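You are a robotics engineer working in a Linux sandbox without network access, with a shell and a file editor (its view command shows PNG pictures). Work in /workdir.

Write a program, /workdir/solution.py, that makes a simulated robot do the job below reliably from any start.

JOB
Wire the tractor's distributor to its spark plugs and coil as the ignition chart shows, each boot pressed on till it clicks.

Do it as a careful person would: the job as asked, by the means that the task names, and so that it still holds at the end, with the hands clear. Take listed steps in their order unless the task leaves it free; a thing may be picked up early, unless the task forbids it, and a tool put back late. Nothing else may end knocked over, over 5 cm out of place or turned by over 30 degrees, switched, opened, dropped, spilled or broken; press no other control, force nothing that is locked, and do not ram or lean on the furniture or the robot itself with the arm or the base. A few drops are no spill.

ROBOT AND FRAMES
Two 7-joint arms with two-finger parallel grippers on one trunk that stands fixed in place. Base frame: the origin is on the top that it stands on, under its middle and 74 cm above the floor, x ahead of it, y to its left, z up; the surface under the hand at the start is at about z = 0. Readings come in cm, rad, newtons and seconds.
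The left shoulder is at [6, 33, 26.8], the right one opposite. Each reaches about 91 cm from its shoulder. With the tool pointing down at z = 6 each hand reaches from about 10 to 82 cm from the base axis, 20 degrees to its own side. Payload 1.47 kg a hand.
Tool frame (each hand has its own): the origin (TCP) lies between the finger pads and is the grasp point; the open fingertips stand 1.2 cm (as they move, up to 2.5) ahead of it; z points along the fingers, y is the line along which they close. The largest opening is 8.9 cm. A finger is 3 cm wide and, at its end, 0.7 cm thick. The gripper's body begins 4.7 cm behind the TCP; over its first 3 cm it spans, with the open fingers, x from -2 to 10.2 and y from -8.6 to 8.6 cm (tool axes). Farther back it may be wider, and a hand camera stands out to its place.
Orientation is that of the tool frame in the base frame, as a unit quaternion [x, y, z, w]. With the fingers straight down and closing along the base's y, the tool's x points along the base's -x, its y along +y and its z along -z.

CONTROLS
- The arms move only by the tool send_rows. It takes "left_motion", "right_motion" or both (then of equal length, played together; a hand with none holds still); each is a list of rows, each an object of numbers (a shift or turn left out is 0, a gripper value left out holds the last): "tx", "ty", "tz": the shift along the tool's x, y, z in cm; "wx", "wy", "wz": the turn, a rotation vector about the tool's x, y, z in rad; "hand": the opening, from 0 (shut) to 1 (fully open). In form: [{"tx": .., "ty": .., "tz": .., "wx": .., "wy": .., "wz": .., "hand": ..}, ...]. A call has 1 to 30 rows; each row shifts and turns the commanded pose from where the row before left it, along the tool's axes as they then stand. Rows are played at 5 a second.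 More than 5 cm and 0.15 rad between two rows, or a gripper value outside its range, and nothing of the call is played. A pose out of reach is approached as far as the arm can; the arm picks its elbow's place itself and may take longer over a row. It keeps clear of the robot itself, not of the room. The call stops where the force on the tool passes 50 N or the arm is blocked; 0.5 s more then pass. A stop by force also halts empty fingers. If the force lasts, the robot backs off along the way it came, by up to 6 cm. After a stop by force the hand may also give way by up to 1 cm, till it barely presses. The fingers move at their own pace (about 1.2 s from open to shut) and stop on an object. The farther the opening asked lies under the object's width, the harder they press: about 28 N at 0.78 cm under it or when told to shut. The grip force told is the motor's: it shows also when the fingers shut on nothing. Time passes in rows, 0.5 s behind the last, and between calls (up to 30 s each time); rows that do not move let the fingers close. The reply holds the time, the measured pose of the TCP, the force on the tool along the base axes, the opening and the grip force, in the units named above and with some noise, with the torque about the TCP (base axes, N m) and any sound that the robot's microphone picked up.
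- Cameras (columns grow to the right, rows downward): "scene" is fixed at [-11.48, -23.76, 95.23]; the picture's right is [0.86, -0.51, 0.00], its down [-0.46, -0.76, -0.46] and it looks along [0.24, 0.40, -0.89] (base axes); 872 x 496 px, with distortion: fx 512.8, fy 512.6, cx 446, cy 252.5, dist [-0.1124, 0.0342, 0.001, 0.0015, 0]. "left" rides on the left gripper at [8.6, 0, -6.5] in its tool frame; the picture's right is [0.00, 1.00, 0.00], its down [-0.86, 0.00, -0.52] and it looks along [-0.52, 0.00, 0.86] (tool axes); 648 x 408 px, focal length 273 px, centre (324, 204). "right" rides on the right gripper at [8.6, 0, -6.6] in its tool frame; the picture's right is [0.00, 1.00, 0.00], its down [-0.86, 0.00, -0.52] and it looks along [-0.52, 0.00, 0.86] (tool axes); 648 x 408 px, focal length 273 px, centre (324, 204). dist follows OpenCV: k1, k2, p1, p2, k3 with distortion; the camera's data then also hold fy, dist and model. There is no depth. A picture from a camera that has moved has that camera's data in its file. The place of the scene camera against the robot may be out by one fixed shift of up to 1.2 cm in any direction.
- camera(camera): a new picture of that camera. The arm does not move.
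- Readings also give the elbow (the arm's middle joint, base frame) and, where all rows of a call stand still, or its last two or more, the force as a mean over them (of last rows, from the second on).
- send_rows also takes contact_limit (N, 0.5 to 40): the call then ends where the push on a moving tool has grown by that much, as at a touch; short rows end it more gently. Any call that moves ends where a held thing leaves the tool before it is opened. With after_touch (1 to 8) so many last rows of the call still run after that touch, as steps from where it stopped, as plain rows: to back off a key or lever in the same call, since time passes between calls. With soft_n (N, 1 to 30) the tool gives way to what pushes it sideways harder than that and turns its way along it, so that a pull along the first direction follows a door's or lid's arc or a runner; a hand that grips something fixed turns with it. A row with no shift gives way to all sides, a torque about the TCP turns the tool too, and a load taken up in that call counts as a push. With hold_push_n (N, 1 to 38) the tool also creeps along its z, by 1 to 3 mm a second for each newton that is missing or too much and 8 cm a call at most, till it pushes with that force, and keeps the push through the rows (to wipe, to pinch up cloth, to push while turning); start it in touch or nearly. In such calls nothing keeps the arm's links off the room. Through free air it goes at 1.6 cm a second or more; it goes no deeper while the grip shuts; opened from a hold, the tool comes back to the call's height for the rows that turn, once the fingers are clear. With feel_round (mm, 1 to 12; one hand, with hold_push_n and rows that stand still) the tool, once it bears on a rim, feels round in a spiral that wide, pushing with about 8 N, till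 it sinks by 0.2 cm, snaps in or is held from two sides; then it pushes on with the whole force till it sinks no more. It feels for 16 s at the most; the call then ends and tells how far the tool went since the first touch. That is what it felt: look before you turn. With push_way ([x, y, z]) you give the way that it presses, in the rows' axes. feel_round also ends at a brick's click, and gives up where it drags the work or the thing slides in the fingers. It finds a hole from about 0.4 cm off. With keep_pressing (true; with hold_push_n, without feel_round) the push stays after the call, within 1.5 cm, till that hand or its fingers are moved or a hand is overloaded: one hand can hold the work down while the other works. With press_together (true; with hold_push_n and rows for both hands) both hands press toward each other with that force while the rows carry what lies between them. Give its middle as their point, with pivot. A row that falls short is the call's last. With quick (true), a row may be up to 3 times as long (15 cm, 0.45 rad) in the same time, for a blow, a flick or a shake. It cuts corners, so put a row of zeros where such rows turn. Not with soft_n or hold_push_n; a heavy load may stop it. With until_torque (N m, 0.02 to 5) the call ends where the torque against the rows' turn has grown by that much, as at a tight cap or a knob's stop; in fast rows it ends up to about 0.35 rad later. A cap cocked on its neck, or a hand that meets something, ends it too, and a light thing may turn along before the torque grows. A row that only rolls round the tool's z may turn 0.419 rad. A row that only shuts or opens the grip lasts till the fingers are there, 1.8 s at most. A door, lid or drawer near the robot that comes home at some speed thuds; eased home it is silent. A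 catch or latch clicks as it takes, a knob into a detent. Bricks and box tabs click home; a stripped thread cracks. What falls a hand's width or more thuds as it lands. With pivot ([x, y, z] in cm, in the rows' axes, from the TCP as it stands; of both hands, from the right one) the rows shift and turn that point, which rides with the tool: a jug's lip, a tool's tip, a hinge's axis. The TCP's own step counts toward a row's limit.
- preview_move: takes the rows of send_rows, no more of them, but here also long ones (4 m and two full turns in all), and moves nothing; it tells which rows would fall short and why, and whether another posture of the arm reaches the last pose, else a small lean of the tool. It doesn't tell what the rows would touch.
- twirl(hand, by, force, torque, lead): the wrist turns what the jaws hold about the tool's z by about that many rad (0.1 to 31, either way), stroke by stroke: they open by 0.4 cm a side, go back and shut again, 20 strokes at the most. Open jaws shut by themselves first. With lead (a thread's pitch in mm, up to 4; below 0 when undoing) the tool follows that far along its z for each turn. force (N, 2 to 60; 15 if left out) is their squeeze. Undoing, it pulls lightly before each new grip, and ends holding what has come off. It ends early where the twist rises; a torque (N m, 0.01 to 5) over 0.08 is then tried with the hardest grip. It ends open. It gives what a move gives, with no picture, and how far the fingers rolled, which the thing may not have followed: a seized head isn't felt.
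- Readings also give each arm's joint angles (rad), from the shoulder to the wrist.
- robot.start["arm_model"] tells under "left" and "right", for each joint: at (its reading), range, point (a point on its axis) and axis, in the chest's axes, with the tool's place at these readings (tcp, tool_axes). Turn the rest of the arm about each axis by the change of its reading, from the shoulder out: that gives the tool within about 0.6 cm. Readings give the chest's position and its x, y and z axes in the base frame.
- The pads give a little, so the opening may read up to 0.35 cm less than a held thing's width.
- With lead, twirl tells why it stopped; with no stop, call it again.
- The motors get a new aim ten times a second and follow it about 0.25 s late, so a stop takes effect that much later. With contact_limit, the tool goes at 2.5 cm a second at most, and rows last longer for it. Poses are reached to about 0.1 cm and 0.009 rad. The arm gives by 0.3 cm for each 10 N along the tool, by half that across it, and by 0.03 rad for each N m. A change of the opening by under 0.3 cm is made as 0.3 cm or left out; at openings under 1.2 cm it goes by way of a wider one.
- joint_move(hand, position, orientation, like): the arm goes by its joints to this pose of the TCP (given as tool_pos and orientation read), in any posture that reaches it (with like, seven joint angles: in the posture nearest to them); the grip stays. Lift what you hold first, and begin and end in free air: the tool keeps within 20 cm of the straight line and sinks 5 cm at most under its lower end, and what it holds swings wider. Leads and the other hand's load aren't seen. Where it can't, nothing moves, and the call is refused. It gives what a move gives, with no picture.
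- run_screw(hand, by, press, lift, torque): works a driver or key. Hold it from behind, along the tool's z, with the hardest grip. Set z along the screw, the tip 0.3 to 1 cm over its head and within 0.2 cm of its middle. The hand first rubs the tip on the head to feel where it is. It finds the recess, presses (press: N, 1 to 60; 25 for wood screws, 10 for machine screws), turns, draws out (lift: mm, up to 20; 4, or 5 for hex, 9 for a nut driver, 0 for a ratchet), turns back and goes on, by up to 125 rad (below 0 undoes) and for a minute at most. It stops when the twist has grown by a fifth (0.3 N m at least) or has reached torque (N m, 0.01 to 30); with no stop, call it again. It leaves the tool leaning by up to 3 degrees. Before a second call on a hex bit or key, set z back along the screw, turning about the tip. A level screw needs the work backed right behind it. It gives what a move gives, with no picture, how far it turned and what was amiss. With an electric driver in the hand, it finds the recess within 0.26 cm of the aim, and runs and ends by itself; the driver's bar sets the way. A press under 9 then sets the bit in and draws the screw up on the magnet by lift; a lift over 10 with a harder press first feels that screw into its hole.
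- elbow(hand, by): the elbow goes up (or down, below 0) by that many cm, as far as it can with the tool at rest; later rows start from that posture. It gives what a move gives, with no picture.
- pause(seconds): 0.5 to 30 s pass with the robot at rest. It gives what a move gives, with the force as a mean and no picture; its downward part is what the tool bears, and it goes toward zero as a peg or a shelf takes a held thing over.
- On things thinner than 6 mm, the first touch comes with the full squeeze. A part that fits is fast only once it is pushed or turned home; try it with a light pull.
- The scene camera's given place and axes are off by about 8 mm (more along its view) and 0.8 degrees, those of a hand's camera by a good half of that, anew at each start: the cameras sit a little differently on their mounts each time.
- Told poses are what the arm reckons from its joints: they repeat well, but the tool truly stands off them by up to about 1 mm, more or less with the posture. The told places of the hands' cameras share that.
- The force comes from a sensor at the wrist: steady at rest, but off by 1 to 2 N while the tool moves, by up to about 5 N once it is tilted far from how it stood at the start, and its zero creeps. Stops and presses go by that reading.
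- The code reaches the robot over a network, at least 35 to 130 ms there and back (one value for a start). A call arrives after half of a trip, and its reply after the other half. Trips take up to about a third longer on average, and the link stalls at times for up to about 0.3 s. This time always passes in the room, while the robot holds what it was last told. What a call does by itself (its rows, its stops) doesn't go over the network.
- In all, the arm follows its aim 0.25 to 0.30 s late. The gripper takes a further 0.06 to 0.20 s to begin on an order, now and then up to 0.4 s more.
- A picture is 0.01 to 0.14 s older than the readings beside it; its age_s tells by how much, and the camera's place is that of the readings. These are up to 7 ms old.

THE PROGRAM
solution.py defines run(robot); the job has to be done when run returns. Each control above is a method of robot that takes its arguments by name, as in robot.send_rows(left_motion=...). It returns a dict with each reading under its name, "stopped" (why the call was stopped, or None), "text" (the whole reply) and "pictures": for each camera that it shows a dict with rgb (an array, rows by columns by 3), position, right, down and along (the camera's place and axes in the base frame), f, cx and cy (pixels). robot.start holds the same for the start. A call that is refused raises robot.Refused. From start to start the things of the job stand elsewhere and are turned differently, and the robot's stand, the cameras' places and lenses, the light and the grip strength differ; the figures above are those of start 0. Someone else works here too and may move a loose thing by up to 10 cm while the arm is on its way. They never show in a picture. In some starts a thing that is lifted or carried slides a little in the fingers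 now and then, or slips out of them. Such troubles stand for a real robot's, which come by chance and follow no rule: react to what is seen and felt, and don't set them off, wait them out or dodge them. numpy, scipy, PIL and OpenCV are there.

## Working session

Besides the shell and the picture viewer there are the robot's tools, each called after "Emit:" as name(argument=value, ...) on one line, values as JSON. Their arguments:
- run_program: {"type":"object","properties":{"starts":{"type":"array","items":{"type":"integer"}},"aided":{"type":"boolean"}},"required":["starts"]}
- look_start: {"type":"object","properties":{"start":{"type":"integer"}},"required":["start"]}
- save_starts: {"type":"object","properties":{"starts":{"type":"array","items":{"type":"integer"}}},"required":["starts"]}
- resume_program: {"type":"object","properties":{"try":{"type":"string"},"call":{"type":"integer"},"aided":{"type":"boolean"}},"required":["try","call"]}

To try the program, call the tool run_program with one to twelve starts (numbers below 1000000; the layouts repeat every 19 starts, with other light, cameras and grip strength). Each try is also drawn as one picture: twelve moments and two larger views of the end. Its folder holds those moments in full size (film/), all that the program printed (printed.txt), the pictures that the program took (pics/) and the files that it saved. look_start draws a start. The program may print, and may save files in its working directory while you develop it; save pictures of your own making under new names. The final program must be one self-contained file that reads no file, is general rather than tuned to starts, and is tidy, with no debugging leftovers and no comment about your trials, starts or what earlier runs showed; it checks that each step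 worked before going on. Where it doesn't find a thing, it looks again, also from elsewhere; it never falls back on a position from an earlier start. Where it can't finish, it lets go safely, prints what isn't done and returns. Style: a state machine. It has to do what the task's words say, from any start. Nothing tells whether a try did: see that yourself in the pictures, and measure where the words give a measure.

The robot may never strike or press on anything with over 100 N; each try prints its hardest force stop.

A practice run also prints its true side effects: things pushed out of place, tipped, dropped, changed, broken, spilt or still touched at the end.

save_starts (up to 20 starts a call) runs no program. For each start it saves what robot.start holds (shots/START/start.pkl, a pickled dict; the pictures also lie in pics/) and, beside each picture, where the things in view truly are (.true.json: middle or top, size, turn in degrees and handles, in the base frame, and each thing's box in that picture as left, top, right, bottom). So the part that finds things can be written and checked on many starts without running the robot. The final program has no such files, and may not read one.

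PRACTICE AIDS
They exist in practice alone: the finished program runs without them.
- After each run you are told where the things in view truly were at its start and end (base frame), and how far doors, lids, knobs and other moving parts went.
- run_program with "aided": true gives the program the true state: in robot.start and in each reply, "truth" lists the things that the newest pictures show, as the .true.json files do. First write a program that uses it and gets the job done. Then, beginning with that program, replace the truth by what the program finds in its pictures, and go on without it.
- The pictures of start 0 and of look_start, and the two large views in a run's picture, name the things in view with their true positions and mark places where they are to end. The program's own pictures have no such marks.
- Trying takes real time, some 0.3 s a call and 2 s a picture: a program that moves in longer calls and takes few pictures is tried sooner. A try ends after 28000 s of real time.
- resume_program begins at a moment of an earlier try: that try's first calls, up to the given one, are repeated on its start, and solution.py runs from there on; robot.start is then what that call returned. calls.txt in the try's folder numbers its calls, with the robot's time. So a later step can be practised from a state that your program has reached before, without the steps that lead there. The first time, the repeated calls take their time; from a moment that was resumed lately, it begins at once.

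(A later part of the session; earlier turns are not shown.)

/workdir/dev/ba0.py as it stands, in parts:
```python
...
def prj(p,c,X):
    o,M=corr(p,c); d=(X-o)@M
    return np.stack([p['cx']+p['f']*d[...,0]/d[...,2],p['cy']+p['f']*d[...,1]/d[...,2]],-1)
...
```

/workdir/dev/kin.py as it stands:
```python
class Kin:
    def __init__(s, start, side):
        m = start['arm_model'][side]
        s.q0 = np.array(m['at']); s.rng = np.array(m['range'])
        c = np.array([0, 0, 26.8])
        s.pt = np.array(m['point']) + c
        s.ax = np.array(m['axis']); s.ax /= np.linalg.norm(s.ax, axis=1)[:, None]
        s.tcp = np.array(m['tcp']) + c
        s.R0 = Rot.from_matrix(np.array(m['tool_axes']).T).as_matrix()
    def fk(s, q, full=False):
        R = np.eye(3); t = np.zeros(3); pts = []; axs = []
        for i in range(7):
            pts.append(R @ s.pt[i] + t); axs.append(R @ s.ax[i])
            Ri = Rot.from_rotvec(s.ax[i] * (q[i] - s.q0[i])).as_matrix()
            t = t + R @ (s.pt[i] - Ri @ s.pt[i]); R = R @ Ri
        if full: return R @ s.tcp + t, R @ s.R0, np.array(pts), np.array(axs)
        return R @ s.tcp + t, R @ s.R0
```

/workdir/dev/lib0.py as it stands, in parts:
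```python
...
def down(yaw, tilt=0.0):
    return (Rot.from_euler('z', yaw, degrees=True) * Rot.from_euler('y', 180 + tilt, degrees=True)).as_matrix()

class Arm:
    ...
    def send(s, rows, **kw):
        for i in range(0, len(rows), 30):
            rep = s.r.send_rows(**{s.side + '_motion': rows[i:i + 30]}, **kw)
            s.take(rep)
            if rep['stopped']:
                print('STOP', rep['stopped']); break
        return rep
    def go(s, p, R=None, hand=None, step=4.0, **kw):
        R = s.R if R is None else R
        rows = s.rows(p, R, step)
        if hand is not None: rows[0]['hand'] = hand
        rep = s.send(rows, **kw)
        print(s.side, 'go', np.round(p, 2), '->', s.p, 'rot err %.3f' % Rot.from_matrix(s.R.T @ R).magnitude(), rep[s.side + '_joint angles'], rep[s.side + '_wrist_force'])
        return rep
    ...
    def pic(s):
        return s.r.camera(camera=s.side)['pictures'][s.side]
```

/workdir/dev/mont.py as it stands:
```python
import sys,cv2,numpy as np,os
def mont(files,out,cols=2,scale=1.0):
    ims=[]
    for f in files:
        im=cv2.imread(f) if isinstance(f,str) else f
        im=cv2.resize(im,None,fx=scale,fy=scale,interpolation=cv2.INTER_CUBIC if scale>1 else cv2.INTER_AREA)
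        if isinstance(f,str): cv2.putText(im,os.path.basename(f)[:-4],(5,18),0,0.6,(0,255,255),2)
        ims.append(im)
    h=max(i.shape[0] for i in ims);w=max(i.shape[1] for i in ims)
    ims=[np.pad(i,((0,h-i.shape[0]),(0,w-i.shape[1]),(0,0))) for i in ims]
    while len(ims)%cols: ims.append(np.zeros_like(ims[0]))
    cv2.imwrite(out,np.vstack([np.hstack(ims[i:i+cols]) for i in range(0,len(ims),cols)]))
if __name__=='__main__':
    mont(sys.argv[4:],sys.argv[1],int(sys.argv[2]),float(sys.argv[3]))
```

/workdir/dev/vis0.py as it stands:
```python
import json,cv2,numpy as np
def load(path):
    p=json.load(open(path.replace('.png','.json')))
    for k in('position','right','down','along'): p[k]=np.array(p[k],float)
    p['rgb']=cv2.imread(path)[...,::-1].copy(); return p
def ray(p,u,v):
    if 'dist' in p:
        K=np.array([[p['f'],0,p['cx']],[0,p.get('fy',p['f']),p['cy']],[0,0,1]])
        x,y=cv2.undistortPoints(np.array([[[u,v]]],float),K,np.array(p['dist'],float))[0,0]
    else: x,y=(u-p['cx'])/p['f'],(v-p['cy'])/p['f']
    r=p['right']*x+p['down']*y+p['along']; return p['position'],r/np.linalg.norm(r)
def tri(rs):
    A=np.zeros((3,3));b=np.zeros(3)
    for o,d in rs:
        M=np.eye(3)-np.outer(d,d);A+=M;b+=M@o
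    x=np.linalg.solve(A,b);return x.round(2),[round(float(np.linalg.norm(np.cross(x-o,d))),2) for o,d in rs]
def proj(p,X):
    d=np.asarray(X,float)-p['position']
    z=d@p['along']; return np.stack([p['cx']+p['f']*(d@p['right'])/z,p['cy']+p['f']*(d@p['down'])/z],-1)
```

```bash
cd /workdir; cat >> dev/lib0.py <<'E'
_LOG = open('log.txt', 'w')
_print = print
def print(*a, **k):
    _print(*a, file=_LOG); _LOG.flush()
def boots(rep, f=lambda c: True):
    return [(t['centre'], t.get('yaw'), t.get('tilt')) for t in rep.get('truth', []) if 'boot' in t['name'] and f(t['centre'])]
def st(A, rep, tag=''):
    s = A.side
    print(tag, rep['time'], rep[s + '_tool_pos'], 'F', rep[s + '_wrist_force'], 'w', rep[s + '_width'], rep['stopped'] or '', [l for l in rep['text'].split('\n') if not l.startswith(('left_', 'right_', 'chest', 'time', 'right joints', 'left joints', 'truth'))] or '', {k: v for k, v in rep.items() if not k.startswith(('left', 'right', 'chest', 'time', 'truth', 'text', 'pictures', 'stopped'))} or '')
E
cat > dev/e6.py <<'E'
def run(robot):
    L, R = Arm(robot, 'left'), Arm(robot, 'right')
    R.go([33, -5, 30], down(-90), hand=0.45)
    R.go([33, -10, 14], down(-179.9))
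    R.go([33, -10, 9], down(-180))
    R.go([33, -10, 4.6], down(-180), step=1)
    rep = R.send([dict(hand=0.0)]); st(R, rep, 'shut')
    R.go([33, -10, 9], down(-180), step=1)
    R.go([28, -2, 16], down(-150))
    for dx, dy in [(0, 0), (0.25, 0), (0, 0.35)]:
        R.go([20.17 + dx, 6.5 + dy, 15.5], down(-120))
        rep = R.go([20.17 + dx, 6.5 + dy, 14.3], down(-120))
        for i in range(22):
            rep = R.send([dict(tz=0.2)]); st(R, rep, 'push')
            if abs(rep['right_wrist_force'][2]) > 36 or rep['stopped']: break
        rep = robot.camera(camera='right'); print(boots(rep, lambda c: c[2] > 5))
        for i in range(12):
            rep = R.send([dict(tz=-0.3)]); st(R, rep, 'pull')
            if abs(rep['right_wrist_force'][2]) > 45 or rep['stopped']: break
        R.go(R.p + [0, 0, 2])
        rep = robot.camera(camera='right'); print(boots(rep, lambda c: c[2] > 5), R.p)
E
cat dev/lib0.py dev/kin.py dev/e6.py > solution.py
```

```text
(no output)
```

Emit:
run_program(starts=[0], aided=true)

```text
start 0: the program ran to its end; ended at 104 s after 123 calls; force stops 0; side effects: ht lead b is still touched; picture: runs/007_start0/film.png
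truly, at the start (base frame, cm): orange ignition lead middle [17.5, 59.0, 1.5]; orange lead boot middle [2.0, 59.0, 2.7], turned 0.0 degrees; orange lead boot middle [33.0, 59.0, 2.7], turned 180.0 degrees; orange ignition lead middle [17.5, 53.0, 1.5]; orange lead boot middle [2.0, 53.0, 2.7], turned 0.0 degrees; orange lead boot middle [33.0, 53.0, 2.7], turned 180.0 degrees; orange ignition lead middle [17.5, 47.0, 1.5]; orange lead boot middle [2.0, 47.0, 2.7], turned 0.0 degrees; orange lead boot middle [33.0, 47.0, 2.7], turned 180.0 degrees; orange ignition lead middle [17.5, -10.0, 1.5]; orange lead boot middle [2.0, -10.0, 2.7], turned 0.0 degrees; orange lead boot middle [33.0, -10.0, 2.7], turned -180.0 degrees; blue ignition lead middle [17.5, -16.0, 1.5]; blue lead boot middle [2.0, -16.0, 2.7], turned 0.0 degrees; blue lead boot middle [33.0, -16.0, 2.7], turned -180.0 degrees; ignition chart middle [51.2, 26.6, 13.3], turned -80.0 degrees
truly, at the end (base frame, cm): orange ignition lead middle [17.5, 59.0, 1.5]; orange lead boot middle [2.0, 59.0, 2.7], turned 0.0 degrees; orange lead boot middle [33.0, 59.0, 2.7], turned 180.0 degrees; orange ignition lead middle [17.5, 53.0, 1.5]; orange lead boot middle [2.0, 53.0, 2.7], turned 0.0 degrees; orange lead boot middle [33.0, 53.0, 2.7], turned 180.0 degrees; orange ignition lead middle [17.5, 47.0, 1.5]; orange lead boot middle [2.0, 47.0, 2.7], turned 0.0 degrees; orange lead boot middle [33.0, 47.0, 2.7], turned 180.0 degrees; orange ignition lead middle [12.7, -1.5, 11.2]; orange lead boot middle [1.5, -9.9, 3.1], turned 30.0 degrees; orange lead boot middle [20.4, 7.2, 14.9], turned -119.0 degrees; blue ignition lead middle [17.5, -16.0, 1.5]; blue lead boot middle [2.0, -16.0, 2.7], turned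 0.0 degrees; blue lead boot middle [33.0, -16.0, 2.7], turned -180.0 degrees; ignition chart middle [51.2, 26.6, 13.3], turned -80.0 degrees
```

```bash
cd /workdir; cut -c1-200 runs/007_start0/log.txt | tail -n +9
```

```text
right go [20.17  6.5  14.3 ] -> [20.21  6.48 14.25] rot err 0.006 [0.67, -0.059, 0.553, 2.363, 0.04, 0.826, 0.148] [0.3, 0.4, 0.0]
push 16.7 [20.24, 6.47, 14.01] F [0.0, 0.4, -0.1] w 1.77   
push 17.5 [20.22, 6.51, 13.96] F [-0.4, -0.4, 2.7] w 1.77   
push 18.4 [20.23, 6.53, 13.96] F [-1.1, -2.5, 6.5] w 1.77   
push 19.1 [20.24, 6.54, 13.96] F [-1.2, -2.9, 9.9] w 1.77   
push 20.0 [20.28, 6.57, 13.94] F [-1.8, -4.9, 14.3] w 1.77   
push 20.8 [20.3, 6.62, 13.93] F [-2.3, -6.1, 18.3] w 1.77   
push 21.6 [20.32, 6.72, 13.92] F [-1.4, -5.6, 20.7] w 1.77   
push 22.4 [20.37, 6.78, 13.87] F [-0.8, -4.6, 22.1] w 1.77   
push 23.2 [20.44, 6.93, 13.78] F [0.0, -2.9, 23.7] w 1.77   
push 24.0 [20.5, 7.01, 13.7] F [-0.7, -1.2, 24.3] w 1.77   
push 24.8 [20.56, 7.11, 13.59] F [0.6, 0.7, 25.4] w 1.77   
push 25.8 [20.61, 7.21, 13.46] F [0.9, 1.2, 25.1] w 1.77   
push 26.6 [20.63, 7.26, 13.36] F [3.3, 2.4, 26.2] w 1.77   
push 27.4 [20.68, 7.34, 13.15] F [2.3, 3.6, 26.4] w 1.77   
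push 28.2 [20.71, 7.38, 12.99] F [4.1, 3.5, 26.1] w 1.77   
push 29.0 [20.73, 7.4, 12.83] F [4.6, 4.5, 26.3] w 1.77   
push 29.8 [20.75, 7.41, 12.63] F [5.1, 4.4, 27.2] w 1.77   
push 30.6 [20.75, 7.42, 12.46] F [4.9, 3.6, 27.6] w 1.77   
push 31.4 [20.75, 7.42, 12.31] F [4.4, 2.7, 29.2] w 1.77   
push 32.2 [20.77, 7.43, 12.18] F [4.2, 2.3, 30.3] w 1.77   
push 33.0 [20.76, 7.43, 12.0] F [4.4, 2.2, 30.8] w 1.77   
push 33.8 [20.77, 7.44, 11.85] F [4.0, 1.9, 31.2] w 1.77   
[([21.0, 7.8, 11.1], -120.0, 57)]
pull 34.6 [20.76, 7.44, 11.78] F [5.5, 5.6, 23.6] w 1.77   
pull 35.5 [20.74, 7.4, 11.79] F [6.6, 8.4, 17.1] w 1.77   
pull 36.3 [20.72, 7.36, 11.78] F [6.8, 10.4, 10.3] w 1.77   
pull 37.1 [20.72, 7.36, 11.78] F [8.3, 13.6, 3.2] w 1.77   
pull 37.9 [20.72, 7.35, 11.79] F [9.4, 16.0, -1.7] w 1.77   
pull 38.7 [20.71, 7.33, 11.83] F [10.7, 18.8, -7.9] w 1.77   
pull 39.5 [20.65, 7.25, 11.94] F [11.2, 20.3, -12.1] w 1.77   
pull 40.3 [20.61, 7.13, 12.09] F [10.3, 19.3, -13.6] w 1.77   
pull 41.1 [20.56, 7.01, 12.23] F [9.7, 18.7, -16.0] w 1.77   
pull 41.9 [20.41, 6.83, 12.94] F [5.3, 9.3, -3.6] w 1.77   
pull 42.7 [20.4, 6.77, 13.17] F [4.3, 7.2, -3.4] w 1.77   
pull 43.5 [20.2, 6.48, 13.44] F [0.3, 0.4, -1.2] w 1.77   
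right go [20.2   6.48 15.44] -> [20.17  6.45 15.41] rot err 0.000 [0.668, -0.084, 0.552, 2.349, 0.056, 0.862, 0.136] [-0.1, 0.4, -1.2]
[([20.4, 6.9, 14.6], -120.0, 49)] [20.17  6.45 15.41]
right go [20.42  6.5  15.5 ] -> [20.51  6.56 15.51] rot err 0.003 [0.665, -0.073, 0.55, 2.334, 0.049, 0.874, 0.134] [0.0, 0.8, -0.8]
right go [20.42  6.5  14.3 ] -> [20.35  6.49 14.36] rot err 0.004 [0.667, -0.054, 0.553, 2.353, 0.037, 0.838, 0.147] [-0.1, 0.4, -0.9]
push 46.8 [20.35, 6.49, 14.1] F [0.2, 0.2, -0.6] w 1.77   
push 47.6 [20.38, 6.53, 13.88] F [0.2, -0.1, -0.7] w 1.77   
push 48.4 [20.36, 6.52, 13.77] F [0.1, 0.1, -0.8] w 1.77   
push 49.2 [20.37, 6.54, 13.53] F [0.3, 0.1, -0.6] w 1.77   
push 50.0 [20.36, 6.55, 13.29] F [0.3, 0.3, -0.3] w 1.77   
push 50.9 [20.38, 6.59, 13.28] F [0.1, -1.0, 3.7] w 1.77   
push 51.7 [20.38, 6.59, 13.28] F [-0.2, -2.4, 8.1] w 1.77   
push 52.5 [20.38, 6.59, 13.3] F [-1.0, -4.0, 12.2] w 1.77   
push 53.3 [20.4, 6.62, 13.3] F [-2.6, -4.3, 14.3] w 1.77   
push 54.2 [20.43, 6.67, 13.28] F [-2.9, -6.1, 20.1] w 1.77   
push 55.0 [20.58, 6.88, 12.66] F [3.3, 5.2, 5.6] w 1.77   
push 55.8 [20.56, 6.93, 12.54] F [3.6, 6.1, 6.0] w 1.77   
push 56.6 [20.61, 6.99, 12.36] F [2.2, 6.0, 6.6] w 1.77   
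push 57.5 [20.62, 7.0, 12.16] F [2.5, 7.1, 6.6] w 1.77   
push 58.3 [20.61, 7.01, 12.15] F [1.6, 5.1, 10.7] w 1.77   
push 59.1 [20.6, 7.02, 12.14] F [0.7, 3.0, 15.2] w 1.77   
push 59.9 [20.57, 7.03, 12.13] F [-0.4, 0.2, 20.2] w 1.77   
push 60.7 [20.53, 7.03, 12.13] F [-1.4, -1.9, 24.5] w 1.77   
push 61.5 [20.52, 7.03, 12.12] F [-2.0, -4.7, 29.6] w 1.77   
push 62.3 [20.52, 7.03, 12.12] F [-2.8, -7.1, 34.2] w 1.77   
push 63.1 [20.57, 7.07, 12.07] F [-4.7, -7.3, 37.5] w 1.77   
[([20.8, 7.5, 11.3], -120.0, 49)]
pull 63.9 [20.6, 7.13, 12.01] F [-2.9, -2.7, 28.5] w 1.77   
pull 64.7 [20.59, 7.12, 12.01] F [0.6, 1.3, 21.2] w 1.77   
pull 65.5 [20.59, 7.11, 12.01] F [1.7, 4.8, 14.3] w 1.77   
pull 66.4 [20.59, 7.1, 12.01] F [3.4, 8.5, 7.2] w 1.77   
pull 67.2 [20.59, 7.1, 12.01] F [4.9, 11.9, 0.0] w 1.77   
pull 68.0 [20.6, 7.1, 12.02] F [5.1, 13.4, -5.7] w 1.77   
pull 68.8 [20.6, 7.09, 12.06] F [6.6, 16.5, -11.8] w 1.77   
pull 69.6 [20.53, 6.94, 12.62] F [2.6, 8.6, -2.3] w 1.77   
pull 70.4 [20.49, 6.84, 12.92] F [3.0, 8.6, -3.4] w 1.77   
pull 71.2 [20.43, 6.51, 13.22] F [1.2, 1.4, 1.7] w 1.77   
pull 72.0 [20.41, 6.47, 13.39] F [0.0, -0.2, -0.8] w 1.77   
pull 72.8 [20.42, 6.51, 13.77] F [0.1, 0.4, -0.9] w 1.77   
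right go [20.42  6.51 15.77] -> [20.42  6.47 15.74] rot err 0.002 [0.663, -0.084, 0.55, 2.337, 0.058, 0.876, 0.127] [-0.3, 0.2, -0.6]
[([20.6, 6.9, 15.0], -120.0, 51)] [20.42  6.47 15.74]
right go [20.17  6.85 15.5 ] -> [20.13  6.9  15.5 ] rot err 0.003 [0.667, -0.068, 0.559, 2.328, 0.049, 0.871, 0.143] [0.0, 0.3, -0.7]
right go [20.17  6.85 14.3 ] -> [20.14  6.81 14.29] rot err 0.002 [0.665, -0.045, 0.56, 2.347, 0.033, 0.834, 0.155] [0.1, 0.1, -0.7]
push 76.1 [20.15, 6.79, 14.04] F [0.3, 0.1, -0.4] w 1.77   
push 76.9 [20.16, 6.8, 13.91] F [0.2, 0.0, -0.5] w 1.77   
push 77.7 [20.15, 6.8, 13.68] F [0.1, 0.3, -0.5] w 1.77   
push 78.5 [20.16, 6.84, 13.45] F [-0.2, 0.2, 0.0] w 1.77   
push 79.3 [20.17, 6.85, 13.32] F [-0.1, 0.4, -0.1] w 1.77   
push 80.1 [20.18, 6.88, 13.2] F [0.2, 0.6, 1.3] w 1.77   
push 80.9 [20.17, 6.89, 13.19] F [-0.1, 0.0, 6.0] w 1.77   
push 81.7 [20.19, 6.93, 13.17] F [-1.8, -0.4, 9.5] w 1.77   
push 82.5 [20.34, 7.05, 12.74] F [1.7, 3.2, 3.5] w 1.77   
push 83.3 [20.37, 7.06, 12.64] F [1.9, 3.8, 4.8] w 1.77   
push 84.1 [20.41, 7.1, 12.48] F [2.2, 3.8, 4.7] w 1.77   
push 84.9 [20.44, 7.12, 12.35] F [2.9, 4.6, 5.8] w 1.77   
push 85.7 [20.45, 7.16, 12.2] F [4.1, 4.0, 5.6] w 1.77   
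push 86.5 [20.48, 7.17, 12.07] F [3.3, 4.1, 8.2] w 1.77   
push 87.3 [20.48, 7.17, 12.06] F [3.6, 0.9, 12.8] w 1.77   
push 88.2 [20.49, 7.17, 12.06] F [2.7, -1.3, 17.6] w 1.77   
push 89.0 [20.51, 7.16, 12.05] F [1.9, -3.2, 21.8] w 1.77   
push 89.8 [20.53, 7.15, 12.04] F [1.7, -4.6, 24.3] w 1.77   
push 90.6 [20.53, 7.12, 12.01] F [1.0, -6.7, 28.2] w 1.77   
push 91.4 [20.58, 7.16, 11.93] F [1.6, -8.4, 31.7] w 1.77   
push 92.2 [20.61, 7.22, 11.83] F [2.4, -7.5, 32.8] w 1.77   
push 93.0 [20.67, 7.3, 11.62] F [3.4, -5.7, 31.9] w 1.77   
[([20.9, 7.8, 11.1], -119.0, 59)]
pull 93.9 [20.73, 7.38, 11.48] F [6.1, 1.9, 20.7] w 1.77   
pull 94.7 [20.73, 7.38, 11.48] F [7.2, 4.7, 14.4] w 1.77   
pull 95.5 [20.73, 7.37, 11.49] F [8.6, 7.9, 7.3] w 1.77   
pull 96.3 [20.72, 7.36, 11.49] F [10.1, 11.2, 0.2] w 1.77   
pull 97.1 [20.71, 7.35, 11.56] F [11.1, 13.6, -5.1] w 1.77   
pull 97.9 [20.66, 7.27, 11.71] F [11.4, 14.3, -7.8] w 1.77   
pull 98.7 [20.6, 7.21, 11.87] F [11.5, 14.4, -9.7] w 1.77   
pull 99.5 [20.5, 7.16, 12.37] F [6.4, 8.7, -3.2] w 1.77   
pull 100.3 [20.45, 7.06, 12.68] F [5.5, 6.8, -2.3] w 1.77   
pull 101.1 [20.21, 6.84, 12.93] F [1.4, 0.7, 0.9] w 1.77   
pull 101.9 [20.18, 6.78, 13.12] F [-0.1, 0.1, -0.7] w 1.77   
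pull 102.8 [20.18, 6.82, 13.45] F [0.6, 0.1, -0.9] w 1.77   
right go [20.18  6.82 15.45] -> [20.17  6.75 15.49] rot err 0.000 [0.663, -0.073, 0.559, 2.334, 0.052, 0.869, 0.14] [0.3, -0.2, -0.8]
[([20.4, 7.2, 14.9], -119.0, 57)] [20.17  6.75 15.49]
```

```bash
cd /workdir; sed -i 's/R.go(\[33, -10/R.go([33.5, -10/; s/(0, 0), (0.25, 0), (0, 0.35)/(0, 0), (0.25, 0), (0, -0.3)/; s/range(22)/range(20)/' dev/e6.py; cat dev/lib0.py dev/kin.py dev/e6.py > solution.py
```

```text
(no output)
```

Emit:
run_program(starts=[0], aided=true)

```text
start 0: the program ran to its end; ended at 99 s after 118 calls; force stops 0; side effects: ht lead b is still touched; picture: runs/008_start0/film.png
truly, at the start (base frame, cm): orange ignition lead middle [17.5, 59.0, 1.5]; orange lead boot middle [2.0, 59.0, 2.7], turned 0.0 degrees; orange lead boot middle [33.0, 59.0, 2.7], turned 180.0 degrees; orange ignition lead middle [17.5, 53.0, 1.5]; orange lead boot middle [2.0, 53.0, 2.7], turned 0.0 degrees; orange lead boot middle [33.0, 53.0, 2.7], turned 180.0 degrees; orange ignition lead middle [17.5, 47.0, 1.5]; orange lead boot middle [2.0, 47.0, 2.7], turned 0.0 degrees; orange lead boot middle [33.0, 47.0, 2.7], turned 180.0 degrees; orange ignition lead middle [17.5, -10.0, 1.5]; orange lead boot middle [2.0, -10.0, 2.7], turned 0.0 degrees; orange lead boot middle [33.0, -10.0, 2.7], turned -180.0 degrees; blue ignition lead middle [17.5, -16.0, 1.5]; blue lead boot middle [2.0, -16.0, 2.7], turned 0.0 degrees; blue lead boot middle [33.0, -16.0, 2.7], turned -180.0 degrees; ignition chart middle [51.2, 26.6, 13.3], turned -80.0 degrees
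truly, at the end (base frame, cm): orange ignition lead middle [17.5, 59.0, 1.5]; orange lead boot middle [2.0, 59.0, 2.7], turned 0.0 degrees; orange lead boot middle [33.0, 59.0, 2.7], turned 180.0 degrees; orange ignition lead middle [17.5, 53.0, 1.5]; orange lead boot middle [2.0, 53.0, 2.7], turned 0.0 degrees; orange lead boot middle [33.0, 53.0, 2.7], turned 180.0 degrees; orange ignition lead middle [17.5, 47.0, 1.5]; orange lead boot middle [2.0, 47.0, 2.7], turned 0.0 degrees; orange lead boot middle [33.0, 47.0, 2.7], turned 180.0 degrees; orange ignition lead middle [12.1, -2.0, 7.1]; orange lead boot middle [1.5, -9.6, 2.9], turned 46.0 degrees; orange lead boot middle [19.9, 5.8, 14.0], turned -120.0 degrees; blue ignition lead middle [17.5, -16.0, 1.5]; blue lead boot middle [2.0, -16.0, 2.7], turned 0.0 degrees; blue lead boot middle [33.0, -16.0, 2.7], turned -180.0 degrees; ignition chart middle [51.2, 26.6, 13.3], turned -80.0 degrees
```

```bash
cd /workdir; cut -c1-200 runs/008_start0/log.txt | tail -n +9 | sed 's/ w 1.77 *$//' | awk '{print}' | head -120
```

```text
right go [20.17  6.5  14.3 ] -> [20.12  6.48 14.35] rot err 0.006 [0.675, -0.058, 0.548, 2.356, 0.04, 0.838, 0.147] [-0.2, 0.2, 0.1]
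push 16.7 [20.21, 6.44, 14.1] F [0.0, 0.4, -0.2]
push 17.5 [20.22, 6.46, 13.87] F [0.2, 0.6, -0.4]
push 18.4 [20.23, 6.47, 13.69] F [0.6, 0.3, -0.2]
push 19.1 [20.22, 6.47, 13.54] F [0.3, 0.2, -0.4]
push 20.0 [20.23, 6.46, 13.33] F [-0.1, 0.3, -0.4]
push 20.8 [20.25, 6.45, 13.08] F [-0.2, 0.0, -0.5]
push 21.6 [20.24, 6.45, 13.0] F [0.6, 0.7, 1.5]
push 22.4 [20.23, 6.45, 12.9] F [0.2, -0.2, 4.5]
push 23.2 [20.24, 6.49, 12.84] F [0.2, -0.1, 6.8]
push 24.0 [20.21, 6.52, 12.63] F [-0.3, -0.6, 5.9]
push 24.8 [20.22, 6.5, 12.44] F [0.4, -0.3, 6.0]
push 25.8 [20.22, 6.52, 12.39] F [-0.1, -1.7, 9.2]
push 26.6 [20.23, 6.52, 12.34] F [-0.8, -3.5, 12.8]
push 27.4 [20.23, 6.53, 12.25] F [-1.6, -5.0, 16.9]
push 28.2 [20.23, 6.54, 12.2] F [-2.5, -6.8, 20.2]
push 29.0 [20.23, 6.52, 11.95] F [-2.2, -6.4, 17.7]
push 29.8 [20.22, 6.53, 11.75] F [-2.0, -6.9, 19.1] w 1.77  ['heard: snap'] {'heard': 'snap'}
push 30.6 [20.22, 6.53, 11.75] F [-2.7, -8.6, 22.8]
push 31.4 [20.22, 6.53, 11.75] F [-3.4, -11.0, 27.3]
push 32.2 [20.23, 6.53, 11.75] F [-4.3, -13.5, 32.1]
[([20.0, 6.1, 9.9], -120.0, 0)]
pull 33.0 [20.23, 6.53, 11.74] F [-3.6, -11.3, 27.5]
pull 33.9 [20.23, 6.53, 11.74] F [-2.3, -7.7, 20.4]
pull 34.6 [20.23, 6.52, 11.74] F [-0.9, -4.4, 13.2]
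pull 35.5 [20.23, 6.52, 11.74] F [0.5, -0.7, 6.2]
pull 36.3 [20.23, 6.52, 11.74] F [1.9, 2.9, -0.9]
pull 37.1 [20.22, 6.51, 11.75] F [3.3, 5.8, -8.0]
pull 37.9 [20.22, 6.49, 11.75] F [4.9, 9.1, -15.1]
pull 38.7 [20.23, 6.49, 11.95] F [5.3, 10.6, -18.0]
pull 39.5 [20.24, 6.48, 12.77] F [1.6, 3.3, -2.0]
pull 40.3 [20.22, 6.44, 13.24] F [0.5, 0.3, -0.2] w 1.77  ['heard: pop'] {'heard': 'pop'}
pull 41.1 [20.22, 6.48, 13.6] F [0.2, 0.4, -0.5]
pull 41.9 [20.23, 6.47, 13.89] F [0.6, 0.4, -0.6]
right go [20.23  6.47 15.89] -> [20.16  6.42 15.93] rot err 0.000 [0.674, -0.091, 0.545, 2.337, 0.061, 0.885, 0.131] [0.6, -0.1, -0.4]
[([19.9, 6.0, 14.0], -120.0, 0)] [20.16  6.42 15.93]
right go [20.42  6.5  15.5 ] -> [20.5   6.54 15.45] rot err 0.004 [0.67, -0.072, 0.545, 2.335, 0.051, 0.871, 0.133] [0.1, 0.5, -1.0]
right go [20.42  6.5  14.3 ] -> [20.35  6.46 14.35] rot err 0.007 [0.672, -0.059, 0.55, 2.36, 0.033, 0.829, 0.148] [-0.2, 0.0, -0.5]
push 45.2 [20.42, 6.55, 14.14] F [0.1, 1.1, -0.4]
push 46.0 [20.37, 6.48, 13.95] F [0.0, 0.7, -0.7]
push 46.8 [20.4, 6.47, 13.71] F [0.4, 0.4, -0.4]
push 47.6 [20.39, 6.48, 13.46] F [0.4, 0.2, -0.2]
push 48.4 [20.38, 6.47, 13.33] F [0.4, 0.2, -0.5]
push 49.2 [20.32, 6.5, 13.22] F [-0.9, 0.2, 1.2]
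push 50.0 [20.3, 6.52, 13.08] F [-1.7, -0.1, 2.6]
push 50.8 [20.28, 6.52, 13.02] F [-3.2, -1.1, 6.4]
push 51.6 [20.28, 6.52, 12.99] F [-3.7, -2.5, 9.3]
push 52.4 [20.25, 6.52, 12.83] F [-4.6, -4.3, 12.1]
push 53.2 [20.25, 6.51, 12.39] F [-3.9, -1.7, 7.5]
push 54.0 [20.25, 6.53, 12.35] F [-5.0, -4.0, 10.2]
push 54.8 [20.25, 6.56, 12.3] F [-5.7, -6.3, 14.7]
push 55.6 [20.25, 6.56, 12.26] F [-6.3, -7.9, 17.3]
push 56.4 [20.27, 6.56, 12.14] F [-8.6, -9.0, 21.1]
push 57.2 [20.26, 6.56, 12.13] F [-7.0, -9.6, 23.7]
push 58.0 [20.24, 6.54, 11.75] F [-7.7, -7.4, 19.2] w 1.77  ['heard: snap'] {'heard': 'snap'}
push 58.8 [20.24, 6.54, 11.75] F [-9.5, -11.9, 25.2]
push 59.6 [20.24, 6.54, 11.75] F [-10.5, -14.3, 30.0]
push 60.4 [20.24, 6.54, 11.74] F [-11.3, -16.5, 34.4]
[([20.0, 6.1, 9.9], -120.0, 0)]
pull 61.3 [20.24, 6.54, 11.74] F [-10.0, -13.1, 27.5]
pull 62.1 [20.24, 6.54, 11.74] F [-7.2, -10.7, 20.7]
pull 62.9 [20.24, 6.54, 11.74] F [-5.8, -7.0, 13.5]
pull 63.7 [20.24, 6.54, 11.74] F [-4.6, -3.3, 6.3]
pull 64.5 [20.24, 6.54, 11.74] F [-3.1, 0.1, -0.7]
pull 65.3 [20.24, 6.53, 11.74] F [-1.6, 3.6, -7.9]
pull 66.1 [20.24, 6.52, 11.74] F [-0.3, 6.8, -14.9]
pull 66.9 [20.24, 6.5, 11.88] F [0.7, 8.7, -17.9]
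pull 67.7 [20.25, 6.51, 12.69] F [-1.4, 3.8, -6.3]
pull 68.5 [20.41, 6.54, 13.35] F [0.0, 0.2, -0.4] w 1.77  ['heard: pop'] {'heard': 'pop'}
pull 69.3 [20.42, 6.51, 13.66] F [0.3, 0.5, -0.9]
pull 70.1 [20.39, 6.52, 13.96] F [0.4, 0.1, -0.5]
right go [20.39  6.52 15.96] -> [20.38  6.45 15.91] rot err 0.003 [0.67, -0.091, 0.548, 2.339, 0.054, 0.876, 0.133] [0.3, 0.0, -0.5]
[([20.1, 6.0, 14.0], -120.0, 0)] [20.38  6.45 15.91]
right go [20.17  6.2  15.5 ] -> [20.14  6.26 15.48] rot err 0.006 [0.67, -0.086, 0.55, 2.346, 0.052, 0.874, 0.138] [0.3, -0.1, -0.4]
right go [20.17  6.2  14.3 ] -> [20.2   6.24 14.36] rot err 0.006 [0.668, -0.066, 0.55, 2.363, 0.052, 0.836, 0.134] [-0.1, 0.1, -0.4]
push 73.4 [20.17, 6.2, 14.15] F [-0.1, 0.3, -0.4]
push 74.2 [20.19, 6.23, 13.92] F [0.2, -0.1, -0.4]
push 75.0 [20.2, 6.23, 13.72] F [0.1, 0.2, -0.4]
push 75.8 [20.2, 6.26, 13.57] F [0.6, 0.8, 0.2]
push 76.6 [20.19, 6.28, 13.49] F [1.2, 2.4, 2.1]
push 77.4 [20.2, 6.33, 13.32] F [0.1, 3.4, 3.5]
push 78.2 [20.24, 6.39, 13.15] F [1.2, 2.5, 2.9]
push 79.0 [20.25, 6.4, 13.0] F [0.2, 3.5, 4.7]
push 79.8 [20.24, 6.44, 12.95] F [-0.3, 2.5, 6.5]
push 80.7 [20.26, 6.44, 12.8] F [-0.7, 1.4, 8.7]
push 81.5 [20.25, 6.49, 12.52] F [0.9, 4.5, 5.1]
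push 82.3 [20.25, 6.47, 12.4] F [0.7, 3.6, 6.8]
push 83.0 [20.26, 6.51, 12.37] F [0.0, 2.0, 10.4]
push 83.9 [20.24, 6.5, 12.28] F [-0.9, 0.0, 13.9]
push 84.7 [20.25, 6.51, 12.22] F [-1.4, -1.5, 17.1]
push 85.5 [20.25, 6.52, 12.17] F [-2.2, -3.4, 21.5]
push 86.3 [20.25, 6.52, 11.87] F [-1.9, -3.0, 18.1] w 1.77  ['heard: snap'] {'heard': 'snap'}
push 87.1 [20.25, 6.52, 11.76] F [-2.2, -3.7, 21.3]
push 87.9 [20.24, 6.52, 11.76] F [-3.1, -5.8, 25.9]
push 88.7 [20.24, 6.53, 11.75] F [-4.0, -8.1, 30.5]
[([20.0, 6.1, 9.9], -120.0, 0)]
pull 89.6 [20.24, 6.53, 11.75] F [-2.5, -4.7, 23.6]
pull 90.4 [20.24, 6.53, 11.75] F [-1.2, -1.1, 16.4]
pull 91.2 [20.24, 6.53, 11.75] F [0.3, 2.4, 9.3]
pull 92.0 [20.24, 6.52, 11.76] F [1.8, 5.5, 2.1]
pull 92.8 [20.24, 6.5, 11.76] F [3.5, 9.1, -5.0]
pull 93.6 [20.24, 6.49, 11.76] F [5.1, 12.7, -12.3]
pull 94.4 [20.23, 6.46, 11.86] F [5.5, 14.7, -16.1]
pull 95.2 [20.25, 6.45, 12.07] F [4.9, 13.3, -16.7]
pull 96.0 [20.23, 6.44, 12.81] F [2.4, 8.2, -6.1]
pull 96.8 [20.2, 6.34, 13.27] F [1.2, 4.7, -1.8] w 1.77  ['heard: pop'] {'heard': 'pop'}
pull 97.6 [20.21, 6.24, 13.54] F [1.0, 3.4, -1.5]
pull 98.4 [20.19, 6.2, 13.89] F [0.2, 0.5, -1.1]
right go [20.19  6.2  15.89] -> [20.21  6.22 15.94] rot err 0.000 [0.667, -0.098, 0.546, 2.342, 0.072, 0.885, 0.119] [0.3, 0.1, -0.5]
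[([19.9, 5.8, 14.0], -120.0, 0)] [20.21  6.22 15.94]
```

```bash
cd /workdir; cat > dev/len0.py <<'E'
import sys,glob; sys.path.insert(0,'dev')
from ba0 import *
fs=sorted(glob.glob('runs/006_start0/pics/*right.png'))
pics=[load(f) for f in fs]
c=np.array([0.17,-0.22,0.35,*np.radians([0.04,0.88,0.36])])
use=[pics[i] for i in (3,8,9,10,11)]
D=[]
for p in use:
    R,G,B=cv2.split(cv2.GaussianBlur(p['rgb'].astype(np.float32),(0,0),0.7))
    m=(B-R>25)&(B>1.25*G)&(B>1.6*R)
    D.append(ndi.distance_transform_edt(~m)-ndi.distance_transform_edt(m))
xs=np.arange(3.4,31.7,0.5);pts=[]
Y,Z=np.meshgrid(np.arange(-22,-10,0.05),np.arange(0,5,0.05))
for x in xs:
    X=np.stack([np.full_like(Y,x),Y,Z],-1);S=0
    for p,d in zip(use,D):
        uv=prj(p,c,X); S=S+np.minimum(ndi.map_coordinates(d,[uv[...,1],uv[...,0]],order=1,cval=1.5),1.5)
    i=np.unravel_index(S.argmin(),S.shape);pts.append((x,Y[i],Z[i]))
pts=np.array(pts);ps=pts.copy();ps[:,1:]=ndi.gaussian_filter1d(pts[:,1:],1,axis=0,mode='nearest')
print(ps[::2].round(1).tolist());print(np.linalg.norm(np.diff(ps,axis=0),axis=1).sum())
from mont import mont
mont([fs[i] for i in (8,9,10,11)],'v/a.png',2,1.0)
E
python3 dev/len0.py
```

```text
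[[3.4, -16.0, 3.6], [4.4, -15.8, 3.7], [5.4, -15.4, 3.5], [6.4, -14.7, 2.9], [7.4, -13.7, 2.3], [8.4, -12.6, 1.7], [9.4, -12.0, 1.3], [10.4, -11.8, 0.9], [11.4, -11.9, 0.6], [12.4, -12.0, 0.5], [13.4, -12.5, 0.5], [14.4, -13.2, 0.5], [15.4, -14.4, 0.4], [16.4, -15.6, 0.5], [17.4, -16.2, 0.5], [18.4, -16.8, 0.6], [19.4, -17.4, 0.5], [20.4, -18.3, 0.5], [21.4, -19.1, 0.4], [22.4, -19.6, 0.5], [23.4, -19.8, 0.9], [24.4, -20.0, 0.9], [25.4, -20.1, 0.9], [26.4, -19.5, 1.6], [27.4, -18.6, 2.1], [28.4, -17.5, 2.7], [29.4, -16.7, 3.2], [30.4, -16.3, 3.4], [31.4, -16.0, 3.7]]
34.98336063392687
```

View /workdir/v/a.png

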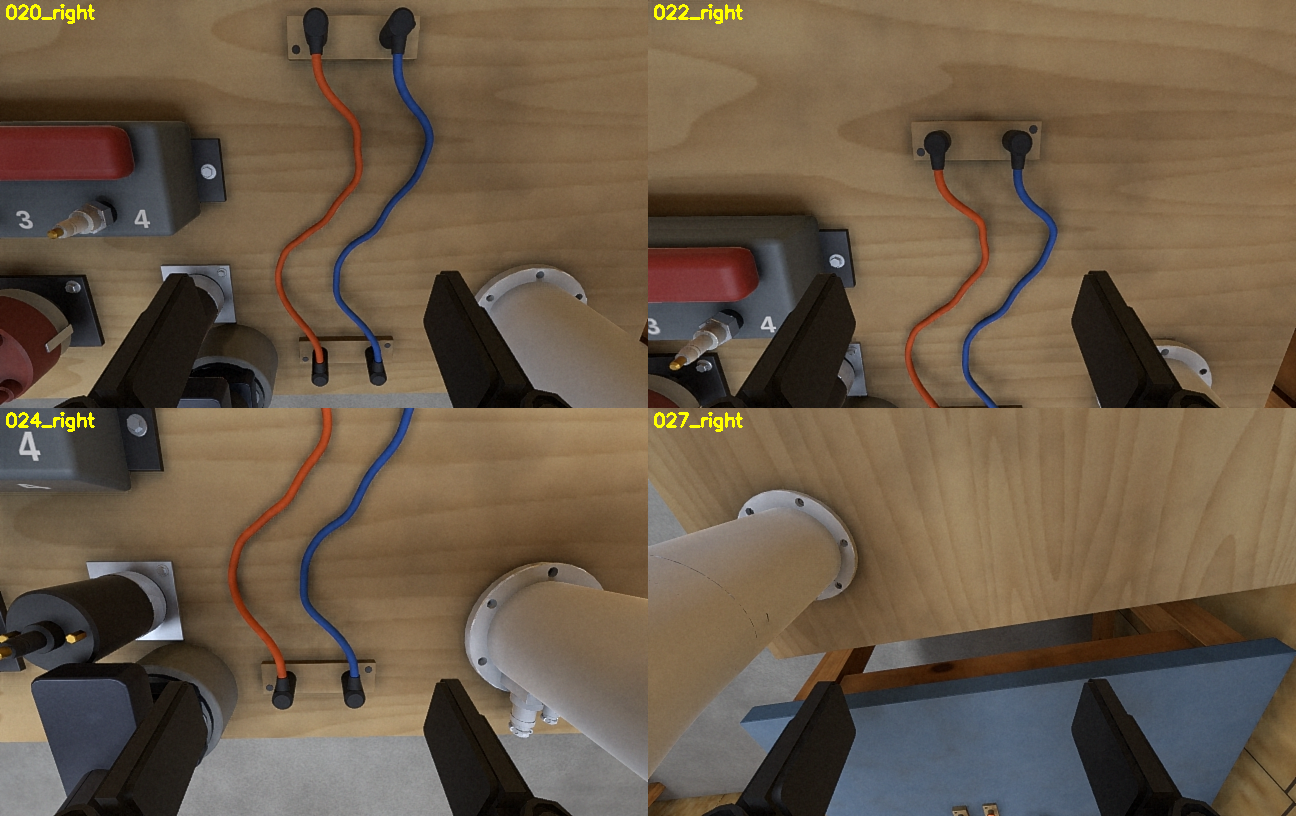

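```bash
cd /workdir; cat > dev/prim0.py <<'E'
TERM = dict(T1=(4.38, 22.62, 7.7), T3=(9.62, 22.62, 7.7), T4=(9.62, 17.38, 7.7), T2=(4.38, 17.38, 7.7), TC=(7, 20, 7.7), CO=(9, 3, 9.2),
            P1=(20.2, 33.5, 8), P2=(20.2, 24.5, 8), P3=(20.2, 15.5, 8), P4=(20.2, 6.5, 8))
def tcp_for(m, psi, tilt):
    R = down(psi, tilt)
    return np.array(m, float) + [0, 0, 2.6] - R[:, 2] * 1.2, R
class Hand(Arm):
    psi = 0.0; tilt = 0.0
    def path(s, way, step=3.0, hand=None, **kw):
        """way: list of (mouth xyz, psi, tilt)"""
        rows = []; p0, R0 = s.p, s.R
        for m, psi, tilt in way:
            p1, _ = tcp_for(m, psi, tilt); pa = p0
            n = max(1, math.ceil(np.linalg.norm(p1 - pa) / step), math.ceil(math.hypot(psi - s.psi, tilt - s.tilt) / 7.5))
            for i in range(1, n + 1):
                f = i / n
                p, R = pa + (p1 - pa) * f, down(s.psi + (psi - s.psi) * f, s.tilt + (tilt - s.tilt) * f)
                rows += s.rows(p, R, n=1, p0=p0, R0=R0); p0, R0 = p, R
            s.psi, s.tilt = psi, tilt
        if hand is not None: rows[0]['hand'] = hand
        rep = s.send(rows, **kw)
        e = np.linalg.norm(s.p - p0), Rot.from_matrix(s.R.T @ R0).magnitude()
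        print(s.side, 'path', way[-1], 'err %.2f %.3f' % e, 'SHORT' if e[0] > 0.4 or e[1] > 0.04 else '', rep[s.side + '_joint angles'], rep[s.side + '_wrist_force'], rep.get('heard', ''))
        if e[0] > 0.4: print(rep['text'][-400:])
        return e[0] < 0.4 and e[1] < 0.04
    def shift(s, d, **kw):
        t = s.R.T @ np.array(d, float)
        return s.send([dict(tx=float(t[0]), ty=float(t[1]), tz=float(t[2]))], **kw)
    def pick(s, xy, psi, tilt):
        m = np.array([*xy, 0.8])
        s.path([(m + [0, 0, 5], psi, tilt)], hand=0.42); s.path([(m + [0, 0, 4], psi, tilt)]); s.pic()
        s.path([(m, psi, tilt)], step=1.5)
        rep = s.send([dict(hand=0.0)]); st(s, rep, 'shut')
        s.path([(m + [0, 0, 3], psi, tilt)], step=1.0); s.pic()
    def place(s, name, psi, tilt):
        m = np.array(TERM[name])
        s.path([(m + [0, 0, 3.4], psi, tilt)]); s.pic()
        s.path([(m + [0, 0, 2.6], psi, tilt)])
        s.path([(m + [0, 0, 1.2], psi, tilt)], step=0.5)
        for i in range(12):
            rep = s.shift([0, 0, -0.3]); st(s, rep, 'push')
            if rep.get('heard') or rep[s.side + '_wrist_force'][2] > 38: break
        rep = s.shift([0, 0, 0.5])
        rep = s.send([dict(hand=0.3)]); st(s, rep, 'open')
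        s.path([(m + [0, 0, 4], psi, tilt)], step=1.5)
    def show(s, tag):
        s.pic(); rep = s.r.camera(camera='scene')
        print('##', tag, [b for b in boots(rep) if b[2] != 0 or abs(b[1]) % 180 > 0.5 or b[0][2] > 3])
def find(robot, xy):
    best = None
    for cam in ('scene', 'left', 'right'):
        for b in boots(robot.camera(camera=cam)):
            if math.dist(b[0][:2], xy) < 2.5: return b
E
cat > dev/e7.py <<'E'
def run(robot):
    L, R = Hand(robot, 'left'), Hand(robot, 'right')
    R.path([((36, -10, 36), -30, 0), ((30, -45, 26), -90, 0)])
    # lead B: near -> P3
    L.path([((0, 60, 25), -90, 0), ((0, 58, 16), -180, 15), ((1.5, 50, 10), -180, 20)], hand=0.42)
    L.pick((1.5, 47), -180, 20)
    L.path([((8, 50, 7), -180, 20), ((18, 45, 13), -160, 20), ((23, 33, 13), -130, 20), ((21, 22, 12.5), -115, 20)])
    L.show('B carry')
    L.place('P3', -113, 20)
    L.path([((22, 22, 20), -150, 0)]); L.show('B1')
    b = find(robot, (33, 47)); print(b)
    L.path([((30, 45, 16), -120, -10)]); L.show('B far')
E
cat dev/lib0.py dev/kin.py dev/prim0.py dev/e7.py > solution.py
```

```text
(no output)
```

Emit:
run_program(starts=[2], aided=true)

```text
start 2: the program crashed; ended at 19 s after 13 calls; force stops 0; side effects: none; picture: runs/009_start2/film.png
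truly, at the start (base frame, cm): orange ignition lead middle [17.5, 59.0, 1.5]; orange lead boot middle [2.0, 59.0, 2.7], turned 0.0 degrees; orange lead boot middle [33.0, 59.0, 2.7], turned 180.0 degrees; orange ignition lead middle [17.5, 53.0, 1.5]; orange lead boot middle [2.0, 53.0, 2.7], turned 0.0 degrees; orange lead boot middle [33.0, 53.0, 2.7], turned 180.0 degrees; orange ignition lead middle [17.5, 47.0, 1.5]; orange lead boot middle [2.0, 47.0, 2.7], turned 0.0 degrees; orange lead boot middle [33.0, 47.0, 2.7], turned 180.0 degrees; orange ignition lead middle [17.5, -10.0, 1.5]; orange lead boot middle [2.0, -10.0, 2.7], turned 0.0 degrees; orange lead boot middle [33.0, -10.0, 2.7], turned -180.0 degrees; blue ignition lead middle [17.5, -16.0, 1.5]; blue lead boot middle [2.0, -16.0, 2.7], turned 0.0 degrees; blue lead boot middle [33.0, -16.0, 2.7], turned -180.0 degrees; ignition chart middle [52.4, 18.1, 13.3], turned -86.0 degrees
truly, at the end (base frame, cm): orange ignition lead middle [17.5, 59.0, 1.5]; orange lead boot middle [2.0, 59.0, 2.7], turned 0.0 degrees; orange lead boot middle [33.0, 59.0, 2.7], turned 180.0 degrees; orange ignition lead middle [17.5, 53.0, 1.5]; orange lead boot middle [2.0, 53.0, 2.7], turned 0.0 degrees; orange lead boot middle [33.0, 53.0, 2.7], turned 180.0 degrees; orange ignition lead middle [17.5, 47.0, 1.5]; orange lead boot middle [2.0, 47.0, 2.7], turned 0.0 degrees; orange lead boot middle [33.0, 47.0, 2.7], turned 180.0 degrees; orange ignition lead middle [17.5, -10.0, 1.5]; orange lead boot middle [2.0, -10.0, 2.7], turned 0.0 degrees; orange lead boot middle [33.0, -10.0, 2.7], turned -180.0 degrees; blue ignition lead middle [17.5, -16.0, 1.5]; blue lead boot middle [2.0, -16.0, 2.7], turned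 0.0 degrees; blue lead boot middle [33.0, -16.0, 2.7], turned -180.0 degrees
Traceback (most recent call last):
  File "solution.py", line 139, in run
    L.place('P3', -113, 20)
    ~~~~~~~^^^^^^^^^^^^^^^^
  File "solution.py", line 114, in place
    s.path([(m + [0, 0, 3.4], psi, tilt)]); s.pic()
    ~~~~~~^^^^^^^^^^^^^^^^^^^^^^^^^^^^^^^^
  File "solution.py", line 98, in path
    rep = s.send(rows, **kw)
  File "solution.py", line 29, in send
    rep = s.r.send_rows(**{s.side + '_motion': rows[i:i + 30]}, **kw)
Refused: row 1 steps farther than a row can; nothing moved
```

```bash
cd /workdir; cut -c1-260 runs/009_start2/log.txt; ls runs/009_start2/pics/*.png | xargs -n1 basename | tr '\n' ' '
```

```text
right path ((30, -45, 26), -90, 0) err 0.06 0.006  [0.124, -0.82, -0.407, 2.447, -0.291, 1.477, -1.703] [-0.1, -0.2, -0.4] 
left path ((1.5, 50, 10), -180, 20) err 0.05 0.006  [-1.342, -1.304, -0.934, 2.965, -0.552, 1.382, -1.546] [-0.6, 0.6, 0.0] 
left path (array([ 1.5, 47. ,  5.8]), -180, 20) err 5.16 0.005 SHORT [-1.339, -1.299, -0.932, 2.964, -0.552, 1.384, -1.545] [-0.6, 0.7, 0.0] 
: [0.0, -0.5, -0.3]
right_wrist_torque: [0.07, 0.0, 0.0]
right_width: 8.88
right_gripper_force: 0.1
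right_joint angles: [0.126, -0.82, -0.405, 2.449, -0.291, 1.477, -1.702]
right_elbow: [-11.69, -37.3, 50.3]
left joints allow a turn about the tool's z of: [0.0, -0.175]
chest position: [0.01, -0.01, 26.8]
chest axes: [[1.0, 0.0, 0.0], [0.0, 1.0, 0.0], [0.0, 0.0, 1.0]]
head pan, tilt: [0.396, 1.168]
left path (array([ 1.5, 47. ,  4.8]), -180, 20) err 6.01 0.005 SHORT [-1.339, -1.299, -0.932, 2.964, -0.552, 1.384, -1.545] [-0.6, 0.6, 0.0] 
-0.2, -0.2, -0.4]
right_wrist_torque: [0.03, -0.03, 0.0]
right_width: 8.88
right_gripper_force: 0.1
right_joint angles: [0.126, -0.82, -0.405, 2.449, -0.291, 1.477, -1.702]
right_elbow: [-11.69, -37.3, 50.3]
left joints allow a turn about the tool's z of: [0.0, -0.175]
chest position: [0.01, -0.01, 26.8]
chest axes: [[1.0, 0.0, 0.0], [0.0, 1.0, 0.0], [0.0, 0.0, 1.0]]
head pan, tilt: [0.396, 1.168]
left path (array([ 1.5, 47. ,  0.8]), -180, 20) err 9.68 0.005 SHORT [-1.339, -1.299, -0.932, 2.964, -0.552, 1.384, -1.545] [-0.6, 0.6, 0.0] 
0.1, -0.1, -0.5]
right_wrist_torque: [0.02, -0.02, 0.01]
right_width: 8.88
right_gripper_force: 0.2
right_joint angles: [0.126, -0.82, -0.405, 2.449, -0.291, 1.477, -1.702]
right_elbow: [-11.69, -37.3, 50.3]
left joints allow a turn about the tool's z of: [0.0, -0.175]
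chest position: [0.01, -0.01, 26.8]
chest axes: [[1.0, 0.0, 0.0], [0.0, 1.0, 0.0], [0.0, 0.0, 1.0]]
head pan, tilt: [0.396, 1.168]
shut 15.6 [1.12, 50.0, 13.72] F [-0.7, 0.5, 0.0] w 0.0  ['head pan, tilt: [0.396, 1.168]'] {'head pan, tilt': [0.396, 1.168]}
left path (array([ 1.5, 47. ,  3.8]), -180, 20) err 6.88 0.002 SHORT [-1.333, -1.293, -0.934, 2.96, -0.55, 1.382, -1.543] [-0.6, 0.4, 0.0] 
0.1, -0.2, -0.2]
right_wrist_torque: [0.02, -0.01, 0.01]
right_width: 8.88
right_gripper_force: 0.0
right_joint angles: [0.126, -0.82, -0.405, 2.449, -0.291, 1.477, -1.702]
right_elbow: [-11.69, -37.3, 50.3]
left joints allow a turn about the tool's z of: [0.0, -0.175]
chest position: [0.01, -0.01, 26.8]
chest axes: [[1.0, 0.0, 0.0], [0.0, 1.0, 0.0], [0.0, 0.0, 1.0]]
head pan, tilt: [0.396, 1.168]
left path ((21, 22, 12.5), -115, 20) err 31.38 1.124 SHORT [-1.318, -1.309, -0.845, 3.147, -0.489, 1.23, -1.41] [-0.5, 0.6, -0.1] 
0.2, -0.2, -0.5]
right_wrist_torque: [0.03, -0.04, 0.01]
right_width: 8.88
right_gripper_force: 0.0
right_joint angles: [0.126, -0.82, -0.405, 2.449, -0.291, 1.477, -1.702]
right_elbow: [-11.69, -37.3, 50.3]
left joints allow a turn about the tool's z of: [0.0, -0.698]
chest position: [0.01, -0.01, 26.8]
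chest axes: [[1.0, 0.0, 0.0], [0.0, 1.0, 0.0], [0.0, 0.0, 1.0]]
head pan, tilt: [0.396, 1.168]
## B carry []
000_left.png 000_right.png 000_scene.png 006_left.png 011_left.png 013_left.png 014_scene.png 
```

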